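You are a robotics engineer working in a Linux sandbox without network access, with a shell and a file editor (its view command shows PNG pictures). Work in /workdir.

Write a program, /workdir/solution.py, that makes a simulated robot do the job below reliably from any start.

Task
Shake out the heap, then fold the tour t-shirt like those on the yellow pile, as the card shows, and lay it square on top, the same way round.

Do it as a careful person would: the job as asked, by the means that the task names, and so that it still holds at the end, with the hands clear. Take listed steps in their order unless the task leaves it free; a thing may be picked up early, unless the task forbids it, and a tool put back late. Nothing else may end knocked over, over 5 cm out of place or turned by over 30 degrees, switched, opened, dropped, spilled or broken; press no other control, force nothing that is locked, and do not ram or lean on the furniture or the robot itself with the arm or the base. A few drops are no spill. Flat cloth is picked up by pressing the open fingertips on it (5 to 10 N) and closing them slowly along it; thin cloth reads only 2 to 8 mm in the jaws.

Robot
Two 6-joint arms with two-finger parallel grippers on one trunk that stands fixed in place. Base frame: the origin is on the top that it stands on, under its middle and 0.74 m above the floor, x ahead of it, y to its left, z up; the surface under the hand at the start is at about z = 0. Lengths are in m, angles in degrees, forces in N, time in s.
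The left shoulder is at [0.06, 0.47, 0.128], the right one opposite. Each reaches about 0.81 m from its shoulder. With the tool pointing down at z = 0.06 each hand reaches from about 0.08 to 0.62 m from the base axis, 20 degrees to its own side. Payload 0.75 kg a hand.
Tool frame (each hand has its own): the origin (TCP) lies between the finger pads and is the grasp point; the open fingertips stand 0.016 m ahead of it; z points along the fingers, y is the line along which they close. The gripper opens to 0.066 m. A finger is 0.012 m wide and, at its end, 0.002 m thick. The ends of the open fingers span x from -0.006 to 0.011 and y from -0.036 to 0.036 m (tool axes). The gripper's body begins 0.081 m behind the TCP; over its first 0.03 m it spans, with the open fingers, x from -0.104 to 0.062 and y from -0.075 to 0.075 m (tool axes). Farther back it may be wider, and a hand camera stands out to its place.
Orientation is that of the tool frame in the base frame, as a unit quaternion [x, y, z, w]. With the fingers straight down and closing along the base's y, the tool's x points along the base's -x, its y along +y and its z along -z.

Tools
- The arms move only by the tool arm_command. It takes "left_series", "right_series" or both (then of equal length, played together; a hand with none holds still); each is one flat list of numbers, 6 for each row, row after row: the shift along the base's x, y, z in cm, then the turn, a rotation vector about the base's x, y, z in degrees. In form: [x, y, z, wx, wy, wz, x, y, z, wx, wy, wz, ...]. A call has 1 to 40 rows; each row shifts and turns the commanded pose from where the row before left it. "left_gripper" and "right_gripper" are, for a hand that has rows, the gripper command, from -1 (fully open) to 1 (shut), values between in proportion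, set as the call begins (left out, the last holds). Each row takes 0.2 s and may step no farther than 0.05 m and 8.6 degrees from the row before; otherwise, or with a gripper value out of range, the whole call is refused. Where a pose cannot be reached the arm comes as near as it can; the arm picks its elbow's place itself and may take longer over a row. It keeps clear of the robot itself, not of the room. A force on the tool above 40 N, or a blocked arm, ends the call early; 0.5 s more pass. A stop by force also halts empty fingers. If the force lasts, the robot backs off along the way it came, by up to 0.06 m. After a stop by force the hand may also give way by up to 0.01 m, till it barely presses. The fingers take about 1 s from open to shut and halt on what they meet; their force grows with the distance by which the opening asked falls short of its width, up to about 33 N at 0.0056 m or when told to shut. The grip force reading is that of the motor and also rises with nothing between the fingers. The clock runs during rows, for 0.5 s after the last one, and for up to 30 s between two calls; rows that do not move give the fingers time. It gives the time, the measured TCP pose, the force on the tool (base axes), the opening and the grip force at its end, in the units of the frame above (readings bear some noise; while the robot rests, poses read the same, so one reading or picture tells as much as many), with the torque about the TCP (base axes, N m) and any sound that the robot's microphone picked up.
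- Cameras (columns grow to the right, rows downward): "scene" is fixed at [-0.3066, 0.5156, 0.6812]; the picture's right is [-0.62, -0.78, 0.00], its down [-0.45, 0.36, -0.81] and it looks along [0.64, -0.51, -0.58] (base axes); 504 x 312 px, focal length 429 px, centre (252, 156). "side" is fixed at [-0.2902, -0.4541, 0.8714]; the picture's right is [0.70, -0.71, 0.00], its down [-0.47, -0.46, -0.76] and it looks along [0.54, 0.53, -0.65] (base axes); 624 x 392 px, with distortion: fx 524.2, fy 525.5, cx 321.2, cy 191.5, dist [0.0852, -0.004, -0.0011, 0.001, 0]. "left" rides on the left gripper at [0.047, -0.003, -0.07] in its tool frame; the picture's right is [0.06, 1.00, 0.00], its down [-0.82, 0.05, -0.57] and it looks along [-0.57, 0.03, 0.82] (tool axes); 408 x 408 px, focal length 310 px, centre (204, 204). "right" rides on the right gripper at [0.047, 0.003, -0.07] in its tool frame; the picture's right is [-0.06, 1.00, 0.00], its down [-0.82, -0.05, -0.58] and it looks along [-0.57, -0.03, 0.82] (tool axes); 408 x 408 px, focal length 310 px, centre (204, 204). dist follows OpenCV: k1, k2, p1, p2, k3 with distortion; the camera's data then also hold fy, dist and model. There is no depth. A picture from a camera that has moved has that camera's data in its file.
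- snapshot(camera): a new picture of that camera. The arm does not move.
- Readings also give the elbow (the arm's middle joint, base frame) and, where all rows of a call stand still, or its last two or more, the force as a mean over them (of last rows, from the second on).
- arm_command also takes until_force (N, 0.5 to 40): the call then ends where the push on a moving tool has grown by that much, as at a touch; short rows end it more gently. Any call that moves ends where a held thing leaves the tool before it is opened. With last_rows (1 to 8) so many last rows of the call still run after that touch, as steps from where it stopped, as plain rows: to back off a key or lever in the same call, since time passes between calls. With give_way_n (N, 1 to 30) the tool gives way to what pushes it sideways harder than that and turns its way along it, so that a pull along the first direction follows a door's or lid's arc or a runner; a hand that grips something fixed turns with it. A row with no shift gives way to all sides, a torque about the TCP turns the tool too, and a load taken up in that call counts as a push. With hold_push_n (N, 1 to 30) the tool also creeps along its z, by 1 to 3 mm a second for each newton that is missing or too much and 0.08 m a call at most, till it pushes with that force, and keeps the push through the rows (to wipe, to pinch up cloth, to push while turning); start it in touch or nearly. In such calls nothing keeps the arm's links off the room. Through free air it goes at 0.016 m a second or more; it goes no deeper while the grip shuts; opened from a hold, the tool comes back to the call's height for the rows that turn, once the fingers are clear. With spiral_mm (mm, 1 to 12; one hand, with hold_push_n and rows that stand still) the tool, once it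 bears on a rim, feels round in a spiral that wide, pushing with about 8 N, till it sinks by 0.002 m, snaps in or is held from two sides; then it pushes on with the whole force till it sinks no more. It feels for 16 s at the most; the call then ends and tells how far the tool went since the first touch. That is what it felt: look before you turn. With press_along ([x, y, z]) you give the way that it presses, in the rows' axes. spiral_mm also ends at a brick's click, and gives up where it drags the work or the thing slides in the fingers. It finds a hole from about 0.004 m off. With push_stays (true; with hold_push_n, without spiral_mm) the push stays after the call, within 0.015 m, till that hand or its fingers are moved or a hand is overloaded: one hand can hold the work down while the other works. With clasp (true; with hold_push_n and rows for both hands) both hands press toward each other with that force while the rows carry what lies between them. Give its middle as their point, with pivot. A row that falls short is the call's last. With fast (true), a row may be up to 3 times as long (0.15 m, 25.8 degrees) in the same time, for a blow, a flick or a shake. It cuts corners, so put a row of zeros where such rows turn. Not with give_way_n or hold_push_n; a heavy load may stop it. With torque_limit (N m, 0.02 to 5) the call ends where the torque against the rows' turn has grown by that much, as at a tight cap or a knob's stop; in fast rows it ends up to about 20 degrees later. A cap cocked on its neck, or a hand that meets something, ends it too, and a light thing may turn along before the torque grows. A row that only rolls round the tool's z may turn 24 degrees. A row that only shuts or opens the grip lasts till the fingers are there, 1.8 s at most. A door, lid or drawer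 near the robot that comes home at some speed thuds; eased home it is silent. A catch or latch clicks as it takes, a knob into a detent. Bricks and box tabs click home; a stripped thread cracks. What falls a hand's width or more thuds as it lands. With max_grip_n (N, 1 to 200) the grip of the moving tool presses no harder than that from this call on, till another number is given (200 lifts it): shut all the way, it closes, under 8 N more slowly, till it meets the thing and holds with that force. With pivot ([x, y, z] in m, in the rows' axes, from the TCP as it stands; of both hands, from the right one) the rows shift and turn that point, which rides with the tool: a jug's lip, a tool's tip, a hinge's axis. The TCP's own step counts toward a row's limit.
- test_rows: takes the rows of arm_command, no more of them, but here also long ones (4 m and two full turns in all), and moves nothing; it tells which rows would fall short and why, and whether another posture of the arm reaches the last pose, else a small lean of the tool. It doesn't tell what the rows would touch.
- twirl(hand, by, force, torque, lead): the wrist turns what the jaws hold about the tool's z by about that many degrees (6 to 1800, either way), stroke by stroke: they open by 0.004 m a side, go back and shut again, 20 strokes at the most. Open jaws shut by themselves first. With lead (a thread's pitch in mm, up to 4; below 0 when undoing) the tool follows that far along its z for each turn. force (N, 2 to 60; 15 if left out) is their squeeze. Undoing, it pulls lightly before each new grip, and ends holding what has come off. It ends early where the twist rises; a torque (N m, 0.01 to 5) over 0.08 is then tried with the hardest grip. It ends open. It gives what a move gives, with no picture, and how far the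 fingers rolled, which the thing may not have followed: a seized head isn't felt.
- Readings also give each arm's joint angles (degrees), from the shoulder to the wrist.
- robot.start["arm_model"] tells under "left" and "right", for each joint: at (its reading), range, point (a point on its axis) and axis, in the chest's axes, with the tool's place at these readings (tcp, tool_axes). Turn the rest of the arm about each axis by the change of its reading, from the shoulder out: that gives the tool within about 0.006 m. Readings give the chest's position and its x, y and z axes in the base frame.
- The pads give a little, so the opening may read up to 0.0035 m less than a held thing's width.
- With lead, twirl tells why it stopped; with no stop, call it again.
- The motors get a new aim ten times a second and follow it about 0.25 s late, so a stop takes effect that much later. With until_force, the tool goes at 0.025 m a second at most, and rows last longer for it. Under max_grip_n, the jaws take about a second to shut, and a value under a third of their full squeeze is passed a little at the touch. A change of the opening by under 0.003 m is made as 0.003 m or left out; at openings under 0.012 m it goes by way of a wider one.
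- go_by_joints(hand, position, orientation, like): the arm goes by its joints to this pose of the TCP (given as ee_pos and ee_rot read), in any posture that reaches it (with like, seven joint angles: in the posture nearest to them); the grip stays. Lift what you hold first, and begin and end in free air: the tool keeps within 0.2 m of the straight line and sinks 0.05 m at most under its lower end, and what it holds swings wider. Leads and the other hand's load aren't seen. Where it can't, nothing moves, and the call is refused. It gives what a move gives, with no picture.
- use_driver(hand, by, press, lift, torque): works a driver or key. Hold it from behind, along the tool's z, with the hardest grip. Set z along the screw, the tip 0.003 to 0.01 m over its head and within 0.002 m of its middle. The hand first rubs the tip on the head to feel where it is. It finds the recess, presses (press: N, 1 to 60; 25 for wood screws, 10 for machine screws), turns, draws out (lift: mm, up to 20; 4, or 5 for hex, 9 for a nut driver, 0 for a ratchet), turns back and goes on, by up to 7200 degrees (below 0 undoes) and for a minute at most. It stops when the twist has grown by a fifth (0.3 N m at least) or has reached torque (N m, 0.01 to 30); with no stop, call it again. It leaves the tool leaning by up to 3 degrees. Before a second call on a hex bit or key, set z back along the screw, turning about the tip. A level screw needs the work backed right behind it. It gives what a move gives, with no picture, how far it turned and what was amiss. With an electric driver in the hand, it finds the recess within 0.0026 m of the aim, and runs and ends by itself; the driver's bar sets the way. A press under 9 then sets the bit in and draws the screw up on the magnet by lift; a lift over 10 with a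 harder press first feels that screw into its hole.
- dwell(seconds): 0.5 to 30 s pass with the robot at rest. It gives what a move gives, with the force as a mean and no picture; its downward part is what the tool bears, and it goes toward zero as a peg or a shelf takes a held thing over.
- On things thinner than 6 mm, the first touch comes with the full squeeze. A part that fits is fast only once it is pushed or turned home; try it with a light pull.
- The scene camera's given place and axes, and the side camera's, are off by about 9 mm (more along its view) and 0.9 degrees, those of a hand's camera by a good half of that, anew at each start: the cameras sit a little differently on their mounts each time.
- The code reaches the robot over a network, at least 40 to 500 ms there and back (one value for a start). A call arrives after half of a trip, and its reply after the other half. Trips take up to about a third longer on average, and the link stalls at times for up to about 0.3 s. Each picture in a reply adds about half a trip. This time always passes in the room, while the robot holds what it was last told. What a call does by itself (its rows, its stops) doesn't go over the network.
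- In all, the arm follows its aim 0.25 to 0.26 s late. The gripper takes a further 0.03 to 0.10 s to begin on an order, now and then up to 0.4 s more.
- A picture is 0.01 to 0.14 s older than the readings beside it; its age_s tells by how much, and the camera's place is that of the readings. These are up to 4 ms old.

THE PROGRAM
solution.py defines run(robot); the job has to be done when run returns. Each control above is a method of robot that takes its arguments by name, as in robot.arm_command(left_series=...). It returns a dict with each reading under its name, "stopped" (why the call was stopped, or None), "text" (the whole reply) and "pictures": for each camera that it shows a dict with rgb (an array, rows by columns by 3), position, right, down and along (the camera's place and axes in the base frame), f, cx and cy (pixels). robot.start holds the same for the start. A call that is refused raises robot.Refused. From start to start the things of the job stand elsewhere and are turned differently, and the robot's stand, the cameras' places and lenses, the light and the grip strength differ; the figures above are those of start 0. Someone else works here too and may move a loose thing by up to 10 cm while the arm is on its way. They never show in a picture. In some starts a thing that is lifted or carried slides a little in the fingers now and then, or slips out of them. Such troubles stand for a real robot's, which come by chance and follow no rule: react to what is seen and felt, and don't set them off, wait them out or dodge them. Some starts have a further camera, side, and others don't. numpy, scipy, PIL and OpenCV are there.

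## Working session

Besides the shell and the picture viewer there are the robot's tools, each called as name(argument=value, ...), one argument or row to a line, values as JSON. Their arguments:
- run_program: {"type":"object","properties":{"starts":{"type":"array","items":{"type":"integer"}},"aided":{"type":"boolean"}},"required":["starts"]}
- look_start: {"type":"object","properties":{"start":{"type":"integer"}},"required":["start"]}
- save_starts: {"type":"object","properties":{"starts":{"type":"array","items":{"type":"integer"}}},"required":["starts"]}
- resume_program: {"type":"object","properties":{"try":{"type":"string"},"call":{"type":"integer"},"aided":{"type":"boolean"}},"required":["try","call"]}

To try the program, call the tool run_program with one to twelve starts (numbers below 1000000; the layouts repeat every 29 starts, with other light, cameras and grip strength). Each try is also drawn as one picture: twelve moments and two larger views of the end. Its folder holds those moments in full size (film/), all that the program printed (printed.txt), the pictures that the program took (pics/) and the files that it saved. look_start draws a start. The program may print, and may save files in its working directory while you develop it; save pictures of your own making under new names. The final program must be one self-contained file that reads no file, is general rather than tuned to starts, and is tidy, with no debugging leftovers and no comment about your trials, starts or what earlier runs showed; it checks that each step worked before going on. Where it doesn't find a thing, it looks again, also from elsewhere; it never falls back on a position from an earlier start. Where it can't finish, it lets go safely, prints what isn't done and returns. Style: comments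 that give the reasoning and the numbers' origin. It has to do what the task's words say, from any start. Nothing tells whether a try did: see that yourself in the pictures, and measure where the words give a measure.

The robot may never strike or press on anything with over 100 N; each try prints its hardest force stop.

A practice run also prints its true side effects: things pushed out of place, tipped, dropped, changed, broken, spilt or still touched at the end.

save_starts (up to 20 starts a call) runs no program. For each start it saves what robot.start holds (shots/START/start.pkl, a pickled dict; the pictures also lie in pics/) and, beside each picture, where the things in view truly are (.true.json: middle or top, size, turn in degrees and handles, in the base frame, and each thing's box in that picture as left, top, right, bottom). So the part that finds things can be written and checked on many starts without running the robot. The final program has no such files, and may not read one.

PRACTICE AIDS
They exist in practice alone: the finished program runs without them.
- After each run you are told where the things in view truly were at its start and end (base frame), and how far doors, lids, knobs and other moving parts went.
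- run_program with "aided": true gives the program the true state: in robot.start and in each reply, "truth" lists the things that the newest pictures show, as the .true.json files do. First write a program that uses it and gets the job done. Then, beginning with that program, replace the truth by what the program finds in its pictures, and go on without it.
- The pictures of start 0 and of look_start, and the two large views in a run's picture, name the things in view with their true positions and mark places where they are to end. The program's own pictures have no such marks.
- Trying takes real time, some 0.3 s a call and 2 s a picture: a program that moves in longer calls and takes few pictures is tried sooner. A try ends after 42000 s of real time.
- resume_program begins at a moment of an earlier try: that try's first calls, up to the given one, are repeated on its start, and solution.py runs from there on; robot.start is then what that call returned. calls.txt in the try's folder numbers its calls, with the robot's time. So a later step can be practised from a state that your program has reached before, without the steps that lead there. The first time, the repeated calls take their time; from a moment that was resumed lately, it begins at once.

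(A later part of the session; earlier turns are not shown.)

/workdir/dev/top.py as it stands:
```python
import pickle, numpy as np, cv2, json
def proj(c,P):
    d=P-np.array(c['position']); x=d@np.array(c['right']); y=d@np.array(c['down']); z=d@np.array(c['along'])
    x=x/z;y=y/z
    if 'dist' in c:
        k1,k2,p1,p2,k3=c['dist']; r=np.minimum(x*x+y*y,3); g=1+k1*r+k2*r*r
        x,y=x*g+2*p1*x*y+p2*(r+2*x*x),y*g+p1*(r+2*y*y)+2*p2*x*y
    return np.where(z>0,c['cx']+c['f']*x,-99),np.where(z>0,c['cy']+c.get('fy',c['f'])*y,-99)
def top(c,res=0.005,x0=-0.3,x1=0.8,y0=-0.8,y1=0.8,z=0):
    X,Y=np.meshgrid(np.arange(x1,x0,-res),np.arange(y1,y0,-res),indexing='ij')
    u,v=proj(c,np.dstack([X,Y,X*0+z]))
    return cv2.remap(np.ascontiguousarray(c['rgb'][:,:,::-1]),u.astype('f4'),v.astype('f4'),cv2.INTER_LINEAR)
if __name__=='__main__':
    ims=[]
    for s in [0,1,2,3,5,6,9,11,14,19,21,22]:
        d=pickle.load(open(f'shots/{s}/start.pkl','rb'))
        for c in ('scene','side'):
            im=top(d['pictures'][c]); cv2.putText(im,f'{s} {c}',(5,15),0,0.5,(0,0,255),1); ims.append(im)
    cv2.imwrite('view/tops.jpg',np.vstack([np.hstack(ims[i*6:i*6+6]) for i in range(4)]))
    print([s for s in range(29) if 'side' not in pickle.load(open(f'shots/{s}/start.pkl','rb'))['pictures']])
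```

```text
left 2 dt 3.5 [ 0.38  0.25 -0.01] err [ 0.6  2.3 28.9] [-1.2 -0.8 -0.3] [0.3, -0.5, 0.6] 0.033 None
right 2 dt 3.5 [ 0.37 -0.08 -0.01] err [ 1.1  4.  27.6] [ 1.4 -1.2 -0.1] [0.1, -0.4, 1.2] 0.033 None
time_s: 35.8
left_ee_pos: [0.3805, 0.2523, 0.017]
left_ee_rot: [0.299, 0.954, -0.008, 0.01]
left_force: [-0.1, -1.1, 9.0]
left_mean force: [-1.11, 0.46, 9.64]
left_moment: [-0.04, 0.17, -0.01]
left_width: 0.033
left_gripper_force: 0.1
left_joint angles: [33.9, 16.8, 0.0, 110.5, 0.7, 51.4, -1.4]
left_elbow: [0.1792, 0.3899, 0.3979]
right_ee_pos: [0.3711, -0.076, 0.0159]
right_ee_rot: [-0.434, 0.901, 0.006, 0.015]
right_force: [-0.8, -1.5, 11.8]
right_mean force: [-0.94, -0.9, 8.38]
right_moment: [-0.31, 0.03, -0.04]
right_width: 0.033
right_gripper_force: 0.1
right_joint angles: [51.8, 35.3, 0.0, 79.0, -0.2, 63.9, 0.3]
right_elbow: [0.1971, -0.296, 0.3389]
left joints allow a turn about the tool's z of: [170.0, -170.0]
right joints allow a turn about the tool's z of: [170.0, -170.0]
chest position: [-0.0, -0.0, 0.1279]
chest axes: [[1.0, 0.0, 0.0003], [0.0, 1.0, 0.0], [-0.0003, 0.0, 1.0]]
stops so far: 1, the hardest at 46 N
36.7 [0.3736, 0.2571, 0.032] [0.367, -0.0809, 0.0227]
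wall end 79110.29407286644 /workdir/runs/006_start18 True

start 21: the program ran to its end; ended at 34 s after 49 calls; force stops 1, the hardest at 48 N; side effects: none; picture: runs/006_start21/film.png
truly, at the start (base frame, m): tour t-shirt middle [0.177, 0.139, 0.035], its own corners (two of the hem, then the upper outer ends) [[0.152, 0.199, 0.001], [0.199, 0.148, 0.001], [0.165, 0.033, 0.002], [0.137, 0.115, 0.001]], the middle of its top edge [0.156, 0.124, 0.078], 17% lying open; orange patch plug middle [0.328, -0.539, 0.007], turned 11.0 degrees; orange patch plug middle [0.292, -0.539, 0.007], turned 172.0 degrees; red patch plug middle [0.253, -0.539, 0.007], turned 8.0 degrees; red patch plug middle [0.217, -0.539, 0.007], turned 155.0 degrees; orange patch lead middle [0.31, -0.65, 0.003]; red patch lead middle [0.235, -0.65, 0.003]; folded tour t-shirt middle [0.128, -0.231, 0.031], turned -80.0 degrees; folded tour t-shirt middle [0.124, -0.238, 0.01], turned -82.0 degrees; folding card middle [0.625, -0.137, 0.133], turned -88.0 degrees
truly, at the end (base frame, m): tour t-shirt middle [0.177, 0.139, 0.035], its own corners (two of the hem, then the upper outer ends) [[0.152, 0.199, 0.001], [0.199, 0.148, 0.001], [0.165, 0.033, 0.002], [0.137, 0.115, 0.001]], the middle of its top edge [0.156, 0.124, 0.078], 17% lying open; folding card middle [0.625, -0.137, 0.133], turned -88.0 degrees; folded tour t-shirt middle [0.128, -0.231, 0.031], turned -80.0 degrees; folded tour t-shirt middle [0.124, -0.238, 0.01], turned -82.0 degrees
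 [-5.3, -8.4, 25.7] 0.0657 None
left 1 dt 1.0 [ 0.38   0.25  -0.005] err [-1.3  1.6 21.6] [-0.6 -0.5 -0.3] [0.9, 1.0, 2.0] 0.0657 stopped in row 3 (left hand): the force on the tool passed its limit at 48 N (the readings are from after the stop); the commanded pose is now the measured one
right 1 dt 1.0 [ 0.37  -0.08  -0.005] err [-1.2 -1.4 24.3] [ 0.6 -0.2  0.7] [-0.2, -1.3, 2.5] 0.0658 stopped in row 3 (left hand): the force on the tool passed its limit at 48 N (the readings are from after the stop); the commanded pose is now the measured one
left 1 dt 2.7 [ 0.38   0.25  -0.005] err [-1.5  1.7 21.7] [-0.6 -0.4 -0.3] [-1.8, 1.2, 1.0] 0.0 None
right 1 dt 2.7 [ 0.37  -0.08  -0.005] err [-1.2 -1.4 24.4] [ 0.6 -0.2  0.7] [0.4, -0.8, 0.7] 0.0 None
left 2 dt 1.4 [0.38 0.25 0.05] err [-3.8  2.8 12.7] [-0.1  0.4 -0.3] [-0.3, 0.5, -2.5] 0.033 None
right 2 dt 1.4 [ 0.37 -0.08  0.05] err [-3.3 -4.2 12.6] [-0.3  0.6  0.7] [0.4, -0.9, -2.2] 0.033 None
left 2 dt 1.7 [ 0.38  0.25 -0.01] err [-2.3  1.6 72.6] [-0.5 -0.2 -0.3] [-0.8, 1.0, -1.0] 0.033 stopped in row 1 (right hand): the force on the tool changed by as much as was asked; the commanded pose now lies on the row's line, as far along as the tool got
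right 2 dt 1.7 [ 0.37 -0.08 -0.01] err [-2.2 -2.6 71.5] [0.1 0.3 0.7] [-0.5, -0.8, -0.5] 0.033 stopped in row 1 (right hand): the force on the tool changed by as much as was asked; the commanded pose now lies on the row's line, as far along as the tool got
time_s: 33.1
left_ee_pos: [0.3804, 0.2497, 0.053]
left_ee_rot: [0.299, 0.954, -0.006, 0.011]
left_force: [0.9, 0.1, 0.9]
left_mean force: [0.46, -0.31, 1.25]
left_moment: [0.05, 0.0, -0.05]
left_width: 0.033
left_gripper_force: 0.0
left_joint angles: [34.3, 13.2, 0.0, 107.6, 0.3, 57.9, -0.7]
left_elbow: [0.1641, 0.3991, 0.406]
right_ee_pos: [0.3698, -0.08, 0.0555]
right_ee_rot: [-0.44, 0.898, 0.007, 0.008]
right_force: [0.7, 0.4, 1.8]
right_mean force: [0.97, 1.43, 1.01]
right_moment: [-0.08, 0.06, 0.03]
right_width: 0.033
right_gripper_force: 0.0
right_joint angles: [51.4, 32.0, 0.0, 76.6, 0.4, 70.2, -1.0]
right_elbow: [0.1911, -0.306, 0.3509]
left joints allow a turn about the tool's z of: [170.0, -170.0]
right joints allow a turn about the tool's z of: [170.0, -170.0]
chest position: [-0.0, 0.0, 0.1278]
chest axes: [[1.0, 0.0, 0.0], [0.0, 1.0, 0.0], [0.0, 0.0, 1.0]]
stops so far: 1, the hardest at 48 N
33.9 [0.3773, 0.252, 0.0696] [0.3661, -0.0847, 0.066]
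wall end 79063.34243035316 /workdir/runs/006_start21 True

start 23: the program ran to its end; ended at 40 s after 49 calls; force stops 1, the hardest at 48 N; side effects: none; picture: runs/006_start23/film.png
truly, at the start (base frame, m): tour t-shirt middle [0.177, 0.189, 0.035], its own corners (two of the hem, then the upper outer ends) [[0.152, 0.249, 0.001], [0.199, 0.198, 0.001], [0.165, 0.083, 0.002], [0.137, 0.165, 0.001]], the middle of its top edge [0.156, 0.174, 0.078], 17% lying open; orange patch plug middle [0.328, -0.489, 0.007], turned 11.0 degrees; orange patch plug middle [0.292, -0.489, 0.007], turned 172.0 degrees; red patch plug middle [0.253, -0.489, 0.007], turned 8.0 degrees; orange patch lead middle [0.31, -0.6, 0.003]; red patch plug middle [0.217, -0.489, 0.007], turned 155.0 degrees; red patch lead middle [0.235, -0.6, 0.003]; folded tour t-shirt middle [0.106, -0.189, 0.031], turned -83.0 degrees; folded tour t-shirt middle [0.101, -0.195, 0.01], turned -85.0 degrees
truly, at the end (base frame, m): tour t-shirt middle [0.177, 0.189, 0.035], its own corners (two of the hem, then the upper outer ends) [[0.152, 0.249, 0.001], [0.199, 0.198, 0.001], [0.165, 0.083, 0.002], [0.137, 0.165, 0.001]], the middle of its top edge [0.156, 0.174, 0.078], 17% lying open; folding card middle [0.598, -0.036, 0.133], turned -98.0 degrees; folded tour t-shirt middle [0.106, -0.189, 0.031], turned -83.0 degrees; folded tour t-shirt middle [0.101, -0.195, 0.01], turned -85.0 degrees; orange patch plug middle [0.328, -0.489, 0.007], turned 11.0 degrees; orange patch plug middle [0.292, -0.489, 0.007], turned 172.0 degrees; red patch plug middle [0.253, -0.489, 0.007], turned 8.0 degrees; red patch plug middle [0.217, -0.489, 0.007], turned 155.0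 degrees
8] 0.0657 None
right 1 dt 1.2 [ 0.37  -0.08   0.005] err [-0.3 -1.5 13.4] [ 0.5 -0.3  0.2] [-3.2, -4.9, 18.4] 0.0655 None
left 1 dt 1.3 [0.38 0.25 0.  ] err [-1.  0. 17.] [-0.7 -0.7 -0.5] [-8.4, 8.0, 35.1] 0.0657 None
right 1 dt 1.3 [ 0.37 -0.08  0.  ] err [-0.4 -1.5 18.3] [ 0.6 -0.4  0.2] [-4.6, -7.7, 23.9] 0.0655 None
left 1 dt 1.1 [ 0.38   0.25  -0.005] err [-0.8  0.3 22.2] [-0.9 -0.8 -0.5] [-0.6, 1.7, 2.0] 0.0659 stopped in row 2 (left hand): the force on the tool passed its limit at 48 N (the readings are from after the stop); the commanded pose is now the measured one
right 1 dt 1.1 [ 0.37  -0.08  -0.005] err [-0.2 -1.6 23.5] [ 0.7 -0.4  0.3] [-1.2, -0.6, 3.0] 0.0657 stopped in row 2 (left hand): the force on the tool passed its limit at 48 N (the readings are from after the stop); the commanded pose is now the measured one
left 1 dt 3.2 [ 0.38   0.25  -0.005] err [-1.2  0.5 22.3] [-0.7 -0.7 -0.3] [0.0, -0.4, 0.4] 0.0 None
right 1 dt 3.2 [ 0.37  -0.08  -0.005] err [-0.2 -1.6 23.6] [ 0.7 -0.4  0.3] [0.7, -1.2, -1.3] 0.0 None
left 2 dt 1.6 [0.38 0.25 0.05] err [-3.   2.2 14.2] [-0.   0.4 -0.2] [-0.8, 0.2, -2.5] 0.033 None
right 2 dt 1.6 [ 0.37 -0.08  0.05] err [-1.8 -3.8 11.8] [-0.3  0.4  0.3] [-0.4, 1.1, -2.5] 0.033 None
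left 2 dt 3.6 [ 0.38  0.25 -0.01] err [ 2.  -1.8 27.1] [-1.1 -1.2 -0.2] [-0.3, -0.6, 3.3] 0.033 None
right 2 dt 3.6 [ 0.37 -0.08 -0.01] err [ 1.3  0.6 29.7] [ 1.4 -1.1  0.3] [1.3, 1.8, 1.9] 0.033 None
time_s: 38.6
left_ee_pos: [0.382, 0.2481, 0.017]
left_ee_rot: [0.298, 0.954, -0.006, 0.014]
left_force: [-0.5, 0.6, 10.3]
left_mean force: [-0.32, 0.14, 8.2]
left_moment: [0.0, 0.27, -0.03]
left_width: 0.033
left_gripper_force: 0.0
left_joint angles: [34.5, 17.2, 0.0, 109.7, 0.3, 51.5, -0.5]
left_elbow: [0.1801, 0.3878, 0.397]
right_ee_pos: [0.3713, -0.0794, 0.0178]
right_ee_rot: [-0.437, 0.9, 0.007, 0.013]
right_force: [-0.6, -1.2, 10.3]
right_mean force: [-0.28, -0.7, 8.68]
right_moment: [-0.06, 0.28, 0.08]
right_width: 0.033
right_gripper_force: 0.1
right_joint angles: [51.4, 34.8, 0.0, 79.4, 0.1, 64.2, -0.5]
right_elbow: [0.197, -0.298, 0.3408]
left joints allow a turn about the tool's z of: [170.0, -170.0]
right joints allow a turn about the tool's z of: [170.0, -170.0]
chest position: [0.0001, -0.0, 0.128]
chest axes: [[1.0, 0.0, 0.0002], [0.0, 1.0, 0.0001], [-0.0002, -0.0001, 1.0]]
stops so far: 1, the hardest at 48 N
39.5 [0.3755, 0.2526, 0.0321] [0.3674, -0.0847, 0.0268]
wall end 79085.36986494064 /workdir/runs/006_start23 True

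start 28: the program ran to its end; ended at 33 s after 49 calls; force stops 1, the hardest at 43 N; side effects: none; picture: runs/006_start28/film.png
truly, at the start (base frame, m): tour t-shirt middle [0.177, 0.189, 0.035], its own corners (two of the hem, then the upper outer ends) [[0.152, 0.249, 0.001], [0.199, 0.198, 0.001], [0.165, 0.083, 0.002], [0.137, 0.165, 0.001]], the middle of its top edge [0.156, 0.174, 0.078], 17% lying open; orange patch plug middle [0.328, -0.489, 0.007], turned 11.0 degrees; orange patch plug middle [0.292, -0.489, 0.007], turned 172.0 degrees; red patch plug middle [0.253, -0.489, 0.007], turned 8.0 degrees; orange patch lead middle [0.31, -0.6, 0.003]; red patch plug middle [0.217, -0.489, 0.007], turned 155.0 degrees; red patch lead middle [0.235, -0.6, 0.003]; folded tour t-shirt middle [0.158, -0.17, 0.031], turned -89.0 degrees; folded tour t-shirt middle [0.153, -0.176, 0.01], turned -92.0 degrees; folding card middle [0.594, -0.083, 0.133], turned -90.0 degrees
truly, at the end (base frame, m): tour t-shirt middle [0.177, 0.189, 0.035], its own corners (two of the hem, then the upper outer ends) [[0.152, 0.249, 0.001], [0.199, 0.198, 0.001], [0.165, 0.083, 0.002], [0.137, 0.165, 0.001]], the middle of its top edge [0.156, 0.174, 0.078], 17% lying open; folding card middle [0.594, -0.083, 0.133], turned -90.0 degrees; folded tour t-shirt middle [0.158, -0.17, 0.031], turned -89.0 degrees; folded tour t-shirt middle [0.153, -0.176, 0.01], turned -92.0 degrees; orange patch plug middle [0.328, -0.489, 0.007], turned 11.0 degrees; orange patch plug middle [0.292, -0.489, 0.007], turned 172.0 degrees; red patch plug middle [0.253, -0.489, 0.007], turned 8.0 degrees; red patch plug middle [0.217, -0.489, 0.007], turned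 155.0 degrees
8] 0.0659 None
right 1 dt 1.2 [ 0.37  -0.08   0.005] err [ 0.8 -2.8 10.5] [ 0.6 -0.2  0.3] [-1.3, -4.3, 16.1] 0.0656 None
left 1 dt 1.2 [0.38 0.25 0.  ] err [-0.6  1.7 16.1] [-0.6 -0.8  0.1] [-6.8, 3.6, 28.4] 0.0656 None
right 1 dt 1.2 [ 0.37 -0.08  0.  ] err [ 0.8 -2.8 15.4] [ 0.8 -0.4  0.3] [-2.9, -6.2, 20.2] 0.0656 None
left 1 dt 1.1 [ 0.38   0.25  -0.005] err [-0.6  1.5 21.4] [-0.7 -0.8  0.2] [-0.3, -0.9, 2.9] 0.0659 stopped in row 3 (left hand): the force on the tool passed its limit at 43 N (the readings are from after the stop); the commanded pose is now the measured one
right 1 dt 1.1 [ 0.37  -0.08  -0.005] err [ 0.8 -2.9 20.7] [ 0.9 -0.5  0.4] [0.5, -2.1, 2.5] 0.0659 stopped in row 3 (left hand): the force on the tool passed its limit at 43 N (the readings are from after the stop); the commanded pose is now the measured one
left 1 dt 2.6 [ 0.38   0.25  -0.005] err [-1.   1.5 21.5] [-0.7 -0.6  0.3] [-1.6, 0.8, 1.2] 0.0 None
right 1 dt 2.6 [ 0.37  -0.08  -0.005] err [ 0.7 -2.8 20.8] [ 0.9 -0.5  0.4] [-1.1, 0.0, -0.4] 0.0 None
left 2 dt 1.2 [0.38 0.25 0.05] err [-2.3  2.7 12.5] [-0.  -0.1  0.1] [0.0, 0.2, -3.3] 0.0329 None
right 2 dt 1.2 [ 0.37 -0.08  0.05] err [-1.2 -4.5  9.5] [0.1 0.4 0.4] [0.7, 1.1, -2.3] 0.0329 None
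left 2 dt 3.3 [ 0.38  0.25 -0.01] err [ 1.6  0.  26.8] [-1.2 -1.4  0.3] [0.4, -0.3, 2.6] 0.0329 None
right 2 dt 3.3 [ 0.37 -0.08 -0.01] err [ 2.5 -0.7 27.4] [ 1.5 -0.9  0.4] [1.7, -0.2, 1.6] 0.0329 None
time_s: 32.6
left_ee_pos: [0.3815, 0.2499, 0.0158]
left_ee_rot: [0.294, 0.956, -0.006, 0.015]
left_force: [0.1, 0.1, 9.9]
left_mean force: [-1.05, 0.7, 10.14]
left_moment: [0.22, 0.0, 0.08]
left_width: 0.0329
left_gripper_force: 0.1
left_joint angles: [34.3, 17.0, 0.0, 110.3, 0.2, 50.8, -0.1]
left_elbow: [0.18, 0.388, 0.3979]
right_ee_pos: [0.372, -0.0807, 0.0153]
right_ee_rot: [-0.438, 0.899, 0.008, 0.013]
right_force: [-0.4, 0.0, 11.5]
right_mean force: [-0.3, -0.77, 9.2]
right_moment: [-0.06, 0.31, 0.07]
right_width: 0.0329
right_gripper_force: 0.0
right_joint angles: [51.2, 34.8, 0.0, 79.9, 0.3, 63.5, -0.9]
right_elbow: [0.1981, -0.2989, 0.34]
left joints allow a turn about the tool's z of: [170.0, -170.0]
right joints allow a turn about the tool's z of: [170.0, -170.0]
chest position: [0.0, 0.0001, 0.1278]
chest axes: [[1.0, 0.0, 0.0003], [0.0, 1.0, 0.0001], [-0.0003, -0.0001, 1.0]]
stops so far: 1, the hardest at 43 N
33.4 [0.3759, 0.2534, 0.0318] [0.368, -0.0856, 0.0238]
wall end 79065.91648483276 /workdir/runs/006_start28 True
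```

```bash
cd /workdir; grep wall runs/*/printed.txt | grep -E 'wall (start|end)'; awk 'NR%6==0' /tmp/load2.txt | head -12
```

```text
runs/006_start0/printed.txt:wall start 78999.38385629654
runs/006_start0/printed.txt:wall end 79095.26825666428 /workdir/runs/006_start0 True
runs/006_start1/printed.txt:wall start 78993.15714359283
runs/006_start1/printed.txt:wall end 79111.84403014183 /workdir/runs/006_start1 True
runs/006_start11/printed.txt:wall start 78964.64763617516
runs/006_start11/printed.txt:wall end 79069.38896155357 /workdir/runs/006_start11 True
runs/006_start12/printed.txt:wall start 79003.22535157204
runs/006_start12/printed.txt:wall end 79146.2583990097 /workdir/runs/006_start12 True
runs/006_start14/printed.txt:wall start 78963.4640352726
runs/006_start14/printed.txt:wall end 79116.27819442749 /workdir/runs/006_start14 True
runs/006_start18/printed.txt:wall start 78995.4302520752
runs/006_start18/printed.txt:wall end 79110.29407286644 /workdir/runs/006_start18 True
runs/006_start21/printed.txt:wall start 78964.36069989204
runs/006_start21/printed.txt:wall end 79063.34243035316 /workdir/runs/006_start21 True
runs/006_start23/printed.txt:wall start 78963.93258428574
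runs/006_start23/printed.txt:wall end 79085.36986494064 /workdir/runs/006_start23 True
runs/006_start28/printed.txt:wall start 78961.93761944771
runs/006_start28/printed.txt:wall end 79065.91648483276 /workdir/runs/006_start28 True
runs/006_start5/printed.txt:wall start 78964.22033977509
runs/006_start5/printed.txt:wall end 79077.9548125267 /workdir/runs/006_start5 True
runs/006_start8/printed.txt:wall start 79000.09743285179
runs/006_start8/printed.txt:wall end 79101.8161072731 /workdir/runs/006_start8 True
runs/006_start9/printed.txt:wall start 79002.76538538933
runs/006_start9/printed.txt:wall end 79135.00391459465 /workdir/runs/006_start9 True
17:15:25 0.01 0.01 0.00 2/126 1891 cpu 3079 0 2427 1376405 195 0 78 1580 0 0
17:16:25 0.00 0.00 0.00 1/126 1915 cpu 3097 0 2443 1388381 195 0 78 1581 0 0
17:17:25 0.00 0.00 0.00 2/126 1939 cpu 3116 0 2460 1400352 196 0 78 1585 0 0
17:18:25 0.00 0.00 0.00 2/126 1963 cpu 3133 0 2478 1412322 196 0 78 1592 0 0
17:19:25 0.00 0.00 0.00 2/124 1988 cpu 3153 0 2497 1424276 196 0 79 1612 0 0
17:20:25 0.00 0.00 0.00 2/124 2012 cpu 3168 0 2519 1436229 196 0 80 1636 0 0
17:21:25 0.00 0.00 0.00 2/124 2036 cpu 3189 0 2541 1448177 196 0 80 1662 0 0
17:22:25 0.00 0.00 0.00 1/124 2060 cpu 3205 0 2561 1460123 196 0 80 1699 0 0
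17:23:25 0.00 0.00 0.00 2/124 2084 cpu 3225 0 2578 1472071 196 0 82 1728 0 0
17:24:25 0.00 0.00 0.00 2/124 2108 cpu 3241 0 2599 1484034 196 0 82 1740 0 0
17:25:25 0.00 0.00 0.00 2/124 2132 cpu 3260 0 2616 1496000 196 0 82 1750 0 0
17:26:25 0.00 0.00 0.00 2/124 2156 cpu 3278 0 2632 1507970 196 0 82 1755 0 0
```

```bash
cd /workdir
cd runs/006_start11; head -26 printed.txt | cut -c1-110; ls pics | grep png | tr '\n' ' '; cd pics; python3 /workdir/dev/m.py /workdir/view/a.jpg 6 330 $(ls *left.png | tail -n +2) $(ls *right.png | tail -n +2)
```

```text
wall start 78964.64763617516
left 2 dt 1.0 [0.3  0.3  0.25] err [-2.4  2.2 -1.9] [-0.  -0.1  0.5] [-4.5, 2.1, -1.9] 0.0661 None
right 2 dt 1.0 [ 0.3  -0.35  0.25] err [ 2.  -0.7 -4.1] [-0.1  0.3 -0.2] [-0.6, 0.2, -2.5] 0.0661 None
left 2 dt 1.4 [0.3  0.2  0.25] err [-0.6  1.7 -3.2] [0.2 0.4 0.2] [-3.8, 4.0, -2.8] 0.0661 None
right 2 dt 1.4 [ 0.18 -0.28  0.25] err [5.1 1.5 2.5] [ 0.3 -0.1 -0.6] [2.2, 3.8, 0.7] 0.0661 None
left 2 dt 1.6 [0.33 0.1  0.22] err [-1.9  3.5 -4.6] [0.6 0.5 0.1] [-4.4, 5.3, -2.3] 0.0661 None
right 2 dt 1.6 [ 0.3  -0.2   0.22] err [-2.4 -4.2  0.6] [-0.6  0.3  0.4] [-2.4, -3.9, -3.0] 0.0661 None
left 4 dt 1.8 [0.33 0.1  0.22] err [  3.2  -0.1 -10.5] [ 1.8  0.3 -0.5] [4.1, -5.4, 2.3] 0.0661 None
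right 4 dt 1.8 [ 0.3  -0.2   0.22] err [ 3.8 -0.2 -2.8] [-1.6 -0.   0.5] [4.4, 4.4, 2.4] 0.0661 None
left 5 dt 2.0 [0.3  0.2  0.42] err [ 0.9 -3.6 -3.1] [ 2.   1.2 -0.8] [1.4, -3.0, 5.0] 0.0661 None
right 5 dt 2.0 [ 0.2  -0.25  0.42] err [ 4.2  0.9 -4. ] [-2.6  0.9  0.1] [1.2, -1.6, -2.6] 0.0661 None
left 2 dt 1.4 [0.25 0.05 0.4 ] err [ 0.4  2.8 -6.3] [2.7 0.9 0. ] [-2.4, 4.1, -3.9] 0.0661 None
right 2 dt 1.4 [ 0.2  -0.22  0.4 ] err [3.8 0.9 1.2] [-2.2  0.6 -0.1] [2.1, 1.8, 3.6] 0.0661 None
left 2 dt 1.4 [0.42 0.2  0.4 ] err [ 1.6  0.8 -4.3] [1.5 1.4 0.1] [-3.9, 4.0, -6.0] 0.0661 None
right 2 dt 1.4 [ 0.33 -0.15  0.4 ] err [ 0.1  0.7 -2.7] [-2.4  1.3  0.3] [-2.8, -3.7, -4.8] 0.0661 None
left 13 dt 3.7 [0.35 0.3  0.3 ] err [ 2.6 -2.6 -2.8] [-0.3  1.3  0.2] [3.6, -3.0, 3.9] 0.0661 None
right 13 dt 3.7 [ 0.25 -0.1   0.3 ] err [ 3.8 -0.4  2. ] [-0.1  1.3 -0.7] [-1.4, -0.4, -0.4] 0.0661 None
left 5 dt 2.1 [0.38 0.25 0.08] err [-1.2  2.2  1.4] [-0.3 -0.3 -0.3] [1.8, 0.2, 2.4] 0.0661 None
right 5 dt 2.1 [ 0.37 -0.08  0.08] err [-1.6 -0.5  1. ] [ 0.5 -0.3  0.4] [0.4, -0.1, 1.8] 0.0661 None
left 2 dt 2.2 [0.38 0.25 0.03] err [-0.9  1.6  1.7] [-0.4 -0.4 -0.3] [0.6, 0.2, 2.9] 0.0661 None
right 2 dt 2.2 [ 0.37 -0.08  0.03] err [-0.7  0.1  1.1] [ 0.4 -0.2  0.4] [0.3, 0.6, 2.2] 0.0661 None
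left 1 dt 1.2 [0.38 0.25 0.02] err [-0.5  1.1  1.7] [-0.4 -0.4 -0.3] [0.5, 0.1, 2.1] 0.0661 None
right 1 dt 1.2 [ 0.37 -0.08  0.02] err [-1.  -0.5  1.5] [ 0.4 -0.3  0.4] [-0.5, 0.2, 1.5] 0.0661 None
left 1 dt 1.3 [0.38  0.25  0.015] err [-0.9  1.6  3.1] [-0.4 -0.4 -0.3] [0.5, 0.3, 6.8] 0.0657 None
right 1 dt 1.3 [ 0.37  -0.08   0.015] err [-1.  -0.5  1.5] [ 0.4 -0.2  0.4] [0.4, 0.5, 2.7] 0.0661 None
left 1 dt 1.2 [0.38 0.25 0.01] err [-1.   1.5  7.9] [-0.5 -0.3 -0.3] [-3.1, 3.1, 17.4] 0.0657 None
000_left.png 000_right.png 000_scene.png 000_side.png 002_left.png 003_right.png 005_left.png 006_right.png 008_left.png 009_right.png 012_left.png 013_right.png 015_left.png 016_right.png 018_left.png 019_right.png 021_left.png 022_right.png 025_left.png 026_right.png 029_left.png 030_right.png 031_scene.png 032_side.png 041_left.png 042_right.png 043_scene.png 044_side.png 046_left.png 047_right.png 049_left.png 050_right.png 
```

View /workdir/view/a.jpg

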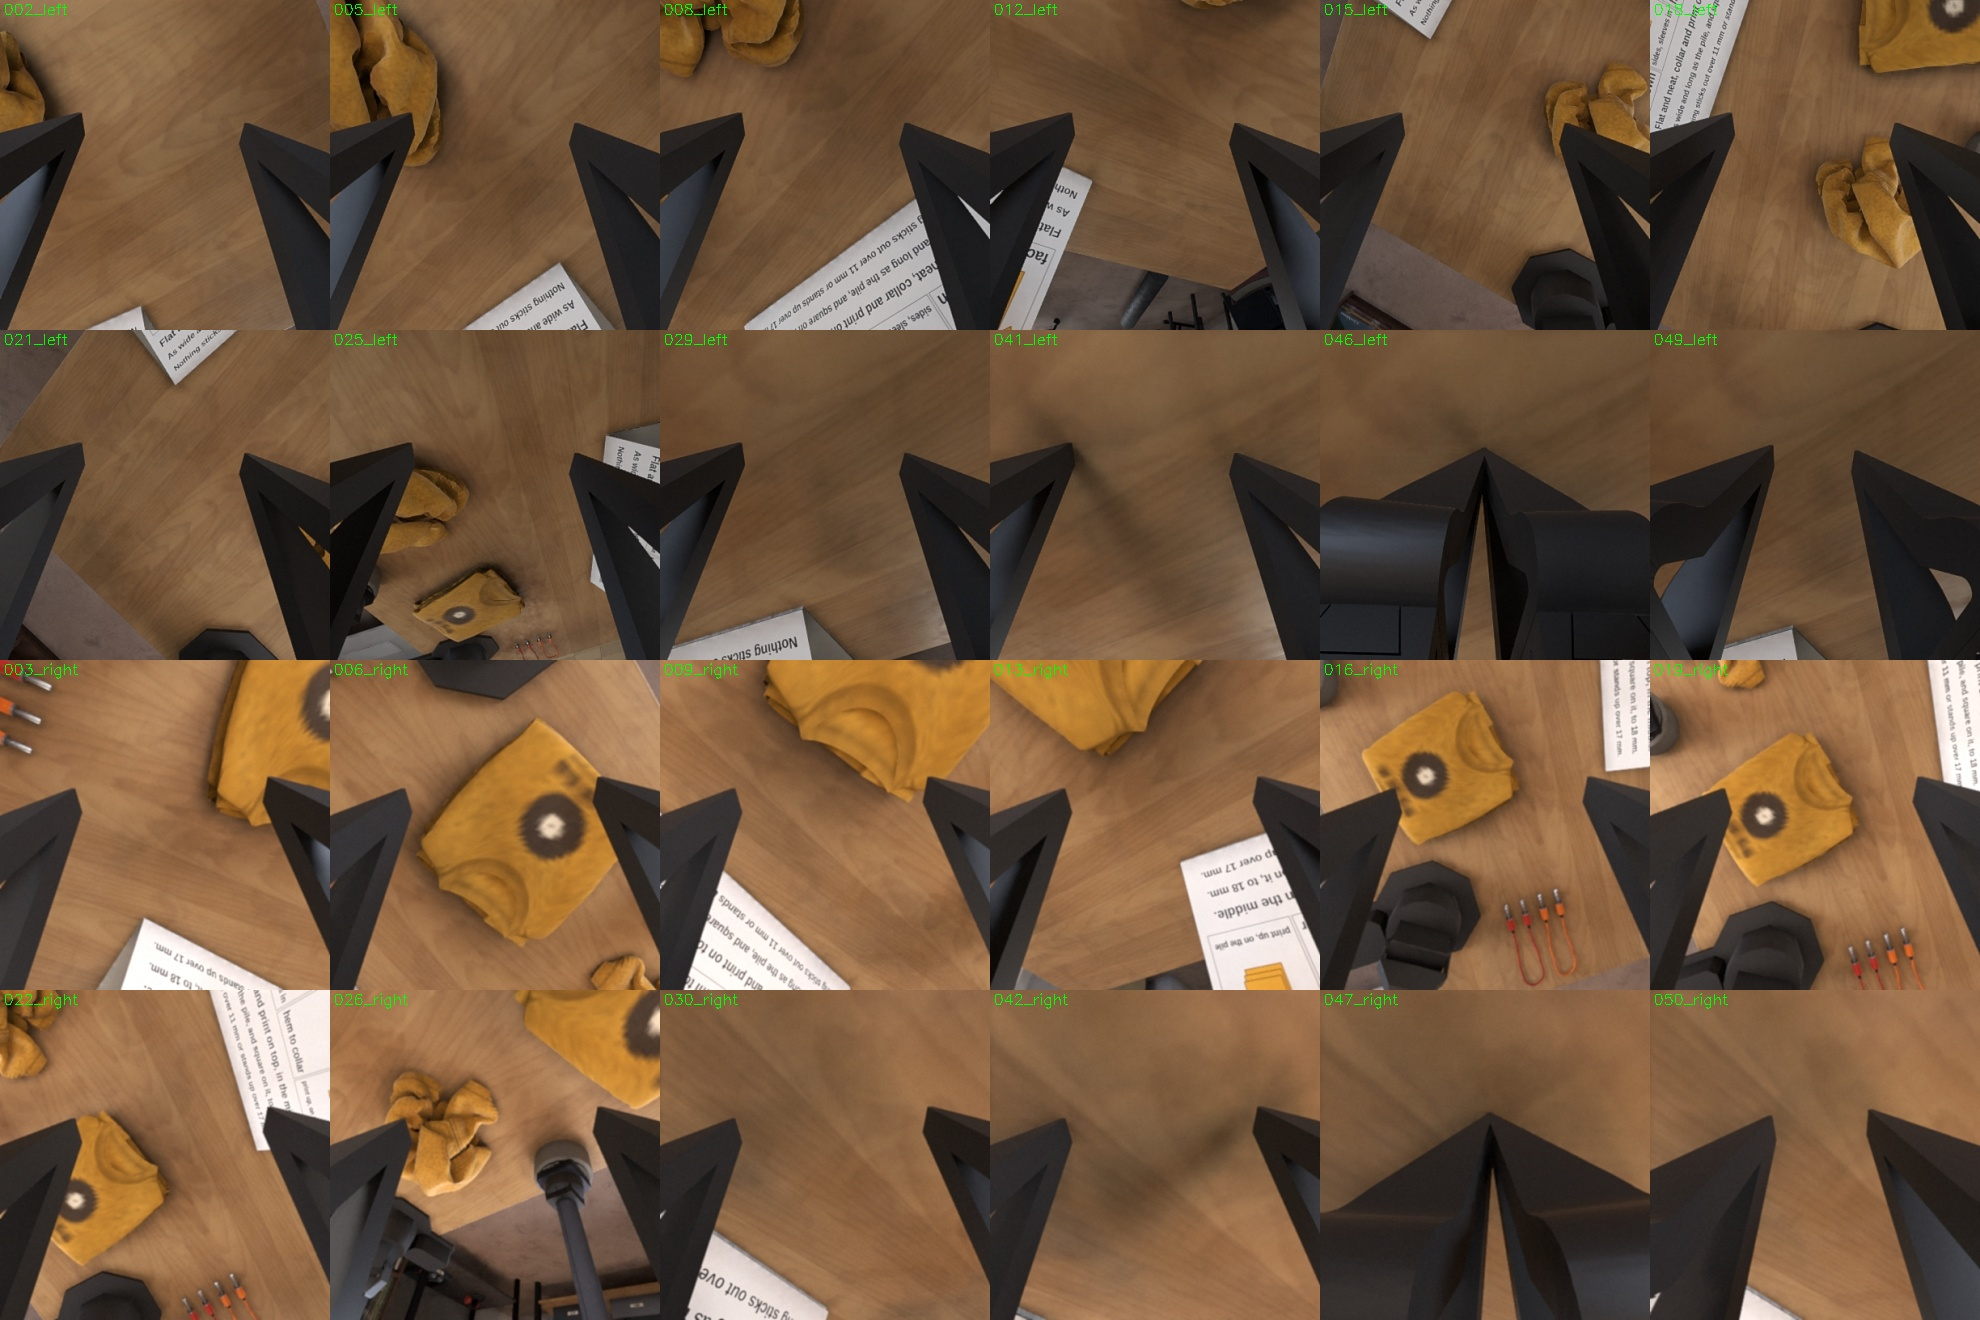

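```bash
cd /workdir; cat > dev/ba0.py <<'E'
import sys,pickle,numpy as np,cv2,time,json
sys.path.insert(0,'dev')
from top import proj
from scipy.spatial.transform import Rotation as Rot
from scipy.optimize import least_squares
np.set_printoptions(precision=1,suppress=True,linewidth=200)
RES=0.002
X,Y=np.meshgrid(np.arange(0.7,-0.06,-RES),np.arange(0.55,-0.6,-RES),indexing='ij'); G=np.dstack([X,Y,X*0])
def adj(c,e):
    R=Rot.from_rotvec(e[3:]).as_matrix(); d=dict(c); d['position']=c['position']+e[:3]
    for k in ('right','down','along'): d[k]=R@c[k]
    return d
def hit(c,uv,z=0):
    x=(uv[:,0]-c['cx'])/c['f'];y=(uv[:,1]-c['cy'])/c.get('fy',c['f'])
    if 'dist' in c: x,y=cv2.undistortPoints(np.c_[x,y][:,None],np.eye(3),c['dist'])[:,0].T
    d=x[:,None]*c['right']+y[:,None]*c['down']+c['along']
    return c['position']+d*((z-c['position'][2])/d[:,2:])
def grain(c):
    u,v=proj(c,G); im=cv2.remap(c['rgb'],u.astype('f4'),v.astype('f4'),cv2.INTER_LINEAR).astype('f4')+1
    b=cv2.GaussianBlur(im,(0,0),1); s=1-b[...,2]/b[...,0]
    m=(s>0.25)&(b[...,0]>50); s0=np.median(s[m]); m&=abs(s-s0)<0.1
    m=cv2.erode(m.astype('u1'),np.ones((7,7))).astype('f4')
    L=np.log(im.sum(2)); f=lambda s:cv2.GaussianBlur(L*m,(0,0),s)/(cv2.GaussianBlur(m,(0,0),s)+1e-3)
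    g=(f(0.9)-f(4))*m; g/=np.sqrt(cv2.GaussianBlur(g*g,(0,0),8)+1e-5)
    return g,m
def match(cs,r,thr=0.5,w=24):
    gs=[grain(c) for c in cs]; out=[]
    for i in range(len(cs)):
        for j in range(i):
            m=cv2.blur(gs[i][1]*gs[j][1],(2*w,2*w)); A=[];B=[]
            for a in range(w+r,X.shape[0]-w-r,w):
                for b in range(w+r,X.shape[1]-w-r,w):
                    if m[a,b]<0.8: continue
                    s=cv2.matchTemplate(gs[j][0][a-w-r:a+w+r,b-w-r:b+w+r],gs[i][0][a-w:a+w,b-w:b+w],cv2.TM_CCOEFF_NORMED)
                    p,q=np.unravel_index(s.argmax(),s.shape)
                    if s.max()<thr or min(p,q)==0 or max(p,q)==2*r: continue
                    sub=lambda a,b,c:0.5*(a-c)/(a-2*b+c)
                    A.append(G[a,b]);B.append(G[a,b]-RES*np.array([p-r+sub(*s[p-1:p+2,q]),q-r+sub(*s[p,q-1:q+2]),0]))
            if A: out.append((i,j,np.c_[proj(cs[i],np.array(A))],np.c_[proj(cs[j],np.array(B))]))
    return out
if __name__=='__main__':
  for S in sys.argv[1:]:
    log=pickle.load(open(f'runs/006_start{S}/log.pkl','rb')); P=[l for l in log if l[0]=='pic']
    st=pickle.load(open(f'shots/{S}/start.pkl','rb'))
    P=[p for p in P[:16] if p[1]=='left']+[p for p in P[:16] if p[1]=='right']+[(0,k,st['pictures'][k],None) for k in ('scene','side')]
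    cs=[p[2] for p in P]; n=len(cs); e=np.zeros((n,6))
    sig=np.array([[.005]*3+[.03]*3]*16+[[.007]*3+[.01]*3]*2)
    for r in (18,6):
        M=match([adj(c,x) for c,x in zip(cs,e)],r)
        def res(x):
            x=x.reshape(n,6); a=[adj(c,y) for c,y in zip(cs,x)]
            d=np.concatenate([(hit(a[i],u)-hit(a[j],v))[:,:2].ravel() for i,j,u,v in M])/0.001
            return np.r_[np.sign(d)*np.sqrt(2*np.log1p(d*d/2)) if r<10 else np.sign(d)*np.sqrt(np.sqrt(1+d*d)-1),(x/sig).ravel()]
        o=least_squares(res,e.ravel(),x_scale=sig.ravel(),max_nfev=25); e=o.x.reshape(n,6)
        print(S,sum(len(m[2]) for m in M),np.median(abs(o.fun[:-n*6])))
    for k,(p,x) in enumerate(zip(P,e)):
        cnt=sum(len(m[2]) for m in M if k in m[:2])
        if p[3]:
            R=Rot.from_quat(p[3][p[1]+'_ee_rot']).as_matrix()
            print(p[1],cnt,'base',x[:3]*1e3,np.degrees(x[3:]),'tool',R.T@x[:3]*1e3,R.T@np.degrees(x[3:]),np.delete(p[3][p[1]+'_joint angles'],2).round())
        else: print(p[1],cnt,x[:3]*1e3,np.degrees(x[3:]))
E
time python3 dev/ba0.py 11 0 23
```

```text
11 2098 0.17471657341927094
11 2351 0.13346473521213148
left 233 base [0.4 0.1 6.7] [ 2.  -1.2 -0.8] tool [ 2.   0.3 -6.4] [-2.5  0.2 -0. ] [ 35.  -0.  89.   0. 111.   0.]
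left 236 base [-0.   0.2  6. ] [ 1.8 -1.6 -0.7] tool [ 2.2  0.1 -5.6] [-2.4  0.2 -0.2] [ 48.  14.  70.   0. 116.   0.]
left 211 base [-0.9  1.5  5.6] [ 1.7 -1.7 -0.5] tool [ 2.7  0.1 -5.2] [-2.4  0.4  0.1] [ 54.  28.  52.   0. 110.   0.]
left 173 base [-4.5 -2.3  2.3] [ 2.2 -1.9 -0.7] tool [ 5.  -0.1 -2.3] [-1.2 -2.7  0.6] [54. 22. 64. -1. 96. 80.]
left 330 base [-2.1 -2.4  3. ] [ 2.  -1.2  0.3] tool [ 2.8  2.4 -2.5] [ 1.8 -1.4  0.8] [ 49.  -8.  66.  -0.  94. 159.]
left 361 base [-1.8 -2.3  2.1] [ 1.9 -1.7  0.2] tool [ 2.9  1.9 -1.1] [ 1.7 -1.5  1.1] [ 66.   6.  56.  -0.  86. 165.]
left 323 base [-2.4 -2.8  3.7] [ 2.1 -0.8  0.3] tool [ 2.4  3.2 -3.4] [ 1.8 -1.1  0.7] [ 37.   8.  51.  -0.  93. 165.]
left 469 base [1.9 2.7 6.4] [ 2.  -0.7 -0.4] tool [ 2.9  1.8 -6.3] [0.  2.  0.7] [ 30.  -8.  87.   1.  93. -80.]
right 173 base [ 1.4 -1.  -5.5] [2.5 2.6 0.7] tool [-2.7 -1.5  4.9] [-2.9  1.2 -1.8] [ 26.  -4.  94.   0. 111.  -0.]
right 62 base [ 0.  -1.5 -5.6] [0.8 3.  0.7] tool [-1.2 -0.8  5.6] [-2.4  0.9 -1.8] [ 57.  -9.  99.  -0. 115.  -0.]
right 246 base [ 3.2 -1.1 -5.7] [1.2 3.  0.7] tool [-2.3 -3.1  5.3] [-2.9  1.1 -1.2] [ 48.   7.  84.  -0. 100.  -0.]
right 125 base [ 1.8 -2.  -4.6] [0.8 3.  0.6] tool [-2.5 -0.7  4.7] [ 0.9  3.  -0.7] [48.  2. 90. -1. 89. 80.]
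right 184 base [ 0.1  0.9 -9.8] [-0.   2.2  2. ] tool [-3.4 -1.7  9.1] [ 2.8 -0.2 -1. ] [ 57. -26.  81.  -0.  97. 159.]
right 240 base [-0.1  1.8 -9.9] [-0.2  2.   1.8] tool [-3.7 -2.1  9.2] [ 2.6 -0.5 -0.6] [ 60. -27.  87.  -0.  86. 164.]
right 306 base [ -1.5   1.  -10. ] [0.1 2.  1.8] tool [-4.1 -3.   8.8] [ 2.5 -0.5 -0.9] [ 50.   1.  59.  -0.  92. 165.]
right 69 base [ 3.3  2.  -7.2] [0.2 2.8 1.5] tool [ 1.7 -2.5  7.6] [-1.6 -2.5 -1. ] [ 62.   7.  67.   1.  96. -80.]
scene 480 [ 3.4  5.3 -6. ] [ 0.6  0.3 -1.3]
side 481 [-1.   5.5  5.7] [0.2 0.2 0.1]
0 2230 0.1379557936461014
0 2991 0.11910489698532403
left 269 base [-0.6  3.4 -4.7] [-0.  -0.4 -0.2] tool [0.7 2.5 5.2] [-0.3 -0.4  0.1] [ 35.   0.  87.   1. 112.   1.]
left 262 base [ 0.6  2.4 -4.1] [-0.1 -0.3 -0.2] tool [-0.1  2.1  4.3] [-0.2 -0.3  0.1] [ 48.  14.  70.   0. 116.   0.]
left 227 base [ 2.4  1.  -2.9] [-0.1 -0.1 -0.2] tool [-1.2  2.6  2.7] [-0.  -0.1  0.2] [ 54.  28.  52.   0. 111.   0.]
left 216 base [-3.8  0.9 -2.8] [-1.3 -0.8 -0.4] tool [3.1 2.4 2.8] [ 1.5 -0.2  0.4] [54. 21. 64. -1. 96. 79.]
left 422 base [-4.8 -4.3 -1.5] [-1.  -2.1  0.1] tool [1.6 6.3 1.3] [1.6 1.7 0.3] [ 49.  -8.  66.  -1.  94. 160.]
left 477 base [-5.8 -4.3 -0.3] [-1.5 -1.9  0.2] tool [2.9 6.5 1. ] [1.5 1.8 0.4] [ 66.   5.  56.  -1.  85. 165.]
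left 341 base [-3.6 -5.5 -1.2] [-0.3 -2.3  0.2] tool [1.5 6.4 1.1] [1.5 1.7 0.3] [ 37.   7.  52.  -1.  92. 165.]
left 552 base [ 3.3 -3.  -1.9] [ 1.1 -1.2 -0.1] tool [-1.6  3.8  2.5] [-0.8  1.4  0.3] [ 30.  -8.  86.   1.  93. -80.]
right 139 base [ 1.2 -1.9  0.5] [-2.6 -1.2  0.2] tool [ 0.  -2.2 -0.6] [2.7 0.1 0.8] [ 26.  -4.  93.  -0. 111.  -0.]
right 224 base [ 2.  -1.3 -0.2] [-2.  -2.6  0.2] tool [-0.1 -2.4  0.2] [3.1 0.2 1.2] [ 57.  -9.  99.  -0. 115.  -0.]
right 231 base [ 1.1 -0.7 -0.5] [-2.3 -2.   0.1] tool [-0.4 -1.3  0.5] [3.  0.4 0.5] [ 48.   6.  84.  -0. 100.  -0.]
right 120 base [-1.2  0.2 -3.2] [-2.5 -2.   0.2] tool [ 1.2 -0.4  3.2] [ 1.1 -3.1 -0.1] [49.  2. 90. -1. 90. 80.]
right 288 base [ 3.5  2.9 -2.1] [-2.1 -1.  -1.2] tool [2.2 2.3 3.8] [-1.7 -1.9  0.2] [ 57. -25.  81.  -0.  97. 159.]
right 364 base [ 3.   3.  -2.5] [-2.  -1.1 -1. ] tool [1.8 1.6 4.3] [-1.8 -1.7 -0.2] [ 60. -26.  87.  -0.  87. 165.]
right 365 base [ 0.8  4.8 -2.5] [-2.2 -0.9 -1.1] tool [ 3.1 -1.7  4.1] [-2.  -1.7 -0. ] [ 50.   1.  60.  -0.  92. 165.]
right 156 base [ 3.   1.  -0.8] [-1.6 -1.6 -0.6] tool [ 1.8 -2.5  1.1] [-0.3  2.2  0.2] [ 62.   7.  68.   1.  96. -80.]
scene 678 [0.3 1.8 4.1] [ 0.9  1.1 -0.2]
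side 651 [-1.9  0.6  3. ] [-0.4 -0.3  0.2]
23 2199 0.1658847014819264
23 2552 0.13631417138135776
left 210 base [-2.7 -1.1 -6.1] [-0.5 -0.4 -1.1] tool [-0.6 -2.5  6.3] [-0.3 -0.6  1.1] [ 35.   0.  88.   0. 112.  -0.]
left 222 base [-1.7 -0.4 -6.8] [-0.5 -0.2 -1.1] tool [-1.6 -1.5  6.7] [-0.2 -0.5  1.1] [ 48.  14.  71.   0. 116.  -0.]
left 241 base [-0.7 -1.3 -7.5] [-0.2 -0.4 -1.2] tool [-2.  -1.3  7.2] [-0.4 -0.4  1.1] [ 54.  28.  52.   0. 110.   0.]
left 154 base [-0.3 -2.4 -6.6] [-0.1 -0.4 -1.2] tool [ 1.3 -2.2  6.5] [ 0.3 -0.4  1.2] [54. 22. 64. -1. 96. 80.]
left 325 base [-1.4 -5.1 -4. ] [ 0.1 -1.4 -1.2] tool [2.2 3.9 4.9] [0.7 0.6 1.6] [ 49.  -8.  66.  -0.  94. 160.]
left 388 base [-2.9 -6.8 -5.8] [ 0.1 -1.6 -1.1] tool [2.5 5.  7.5] [0.8 0.4 1.7] [ 66.   5.  57.  -1.  85. 165.]
left 300 base [ 0.4 -2.9 -3.5] [ 0.3 -1.3 -1.2] tool [0.8 2.  4.1] [0.6 0.8 1.5] [ 37.   8.  51.  -1.  93. 165.]
left 453 base [-0.6 -1.4 -3.9] [ 0.2 -1.1 -1.2] tool [-1.4 -0.6  3.9] [-0.9  0.4  1.3] [ 30.  -8.  87.   1.  93. -80.]
right 129 base [-1.1  3.9  4.4] [-2.6 -2.2 -0.8] tool [ 0.8  4.  -4.4] [ 2.8 -0.8  1.9] [ 26.  -4.  93.   0. 111.  -0.]
right 180 base [-2.3  1.6  4.1] [-1.1 -3.5 -0.7] tool [ 1.6  2.8 -3.7] [ 2.9 -0.9  2.1] [ 58.  -9.  99.   0. 115.  -0.]
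right 212 base [-2.3  3.1  4.2] [-1.5 -2.6 -1. ] tool [-0.   3.8 -4.3] [ 2.7 -0.6  1.5] [ 48.   7.  83.  -0. 100.   0.]
right 163 base [-1.7  8.3  1.5] [-1.1 -2.4 -0.9] tool [ 5.7  6.2 -1.7] [-0.3 -2.6  0.9] [48.  2. 90. -1. 90. 80.]
right 230 base [4.9 2.  7.4] [ 0.3 -1.2 -2. ] tool [ 5.7  5.4 -4.5] [-1.9  0.3  1.4] [ 57. -25.  81.   0.  97. 159.]
right 290 base [4.7 2.2 7.5] [ 0.4 -1.1 -1.7] tool [ 6.5  5.  -4. ] [-1.8  0.4  1. ] [ 60. -26.  87.   0.  87. 164.]
right 361 base [3.  3.9 6.7] [ 0.1 -1.3 -1.9] tool [ 7.3  1.8 -3.6] [-1.9  0.4  1.2] [ 50.   1.  60.  -0.  92. 165.]
right 154 base [ 1.8 -1.9  5.4] [-0.3 -2.3 -1.6] tool [ 2.3 -0.5 -5.5] [1.3 2.2 1.2] [ 62.   7.  68.   1.  96. -80.]
scene 467 [10.2 -0.3 -3.2] [1.4 0.3 0.3]
side 625 [-4.8 -3.4 -1.5] [0.2 0.1 0.3]
real	0m36.211s
user	0m47.002s
sys	0m0.174s
```

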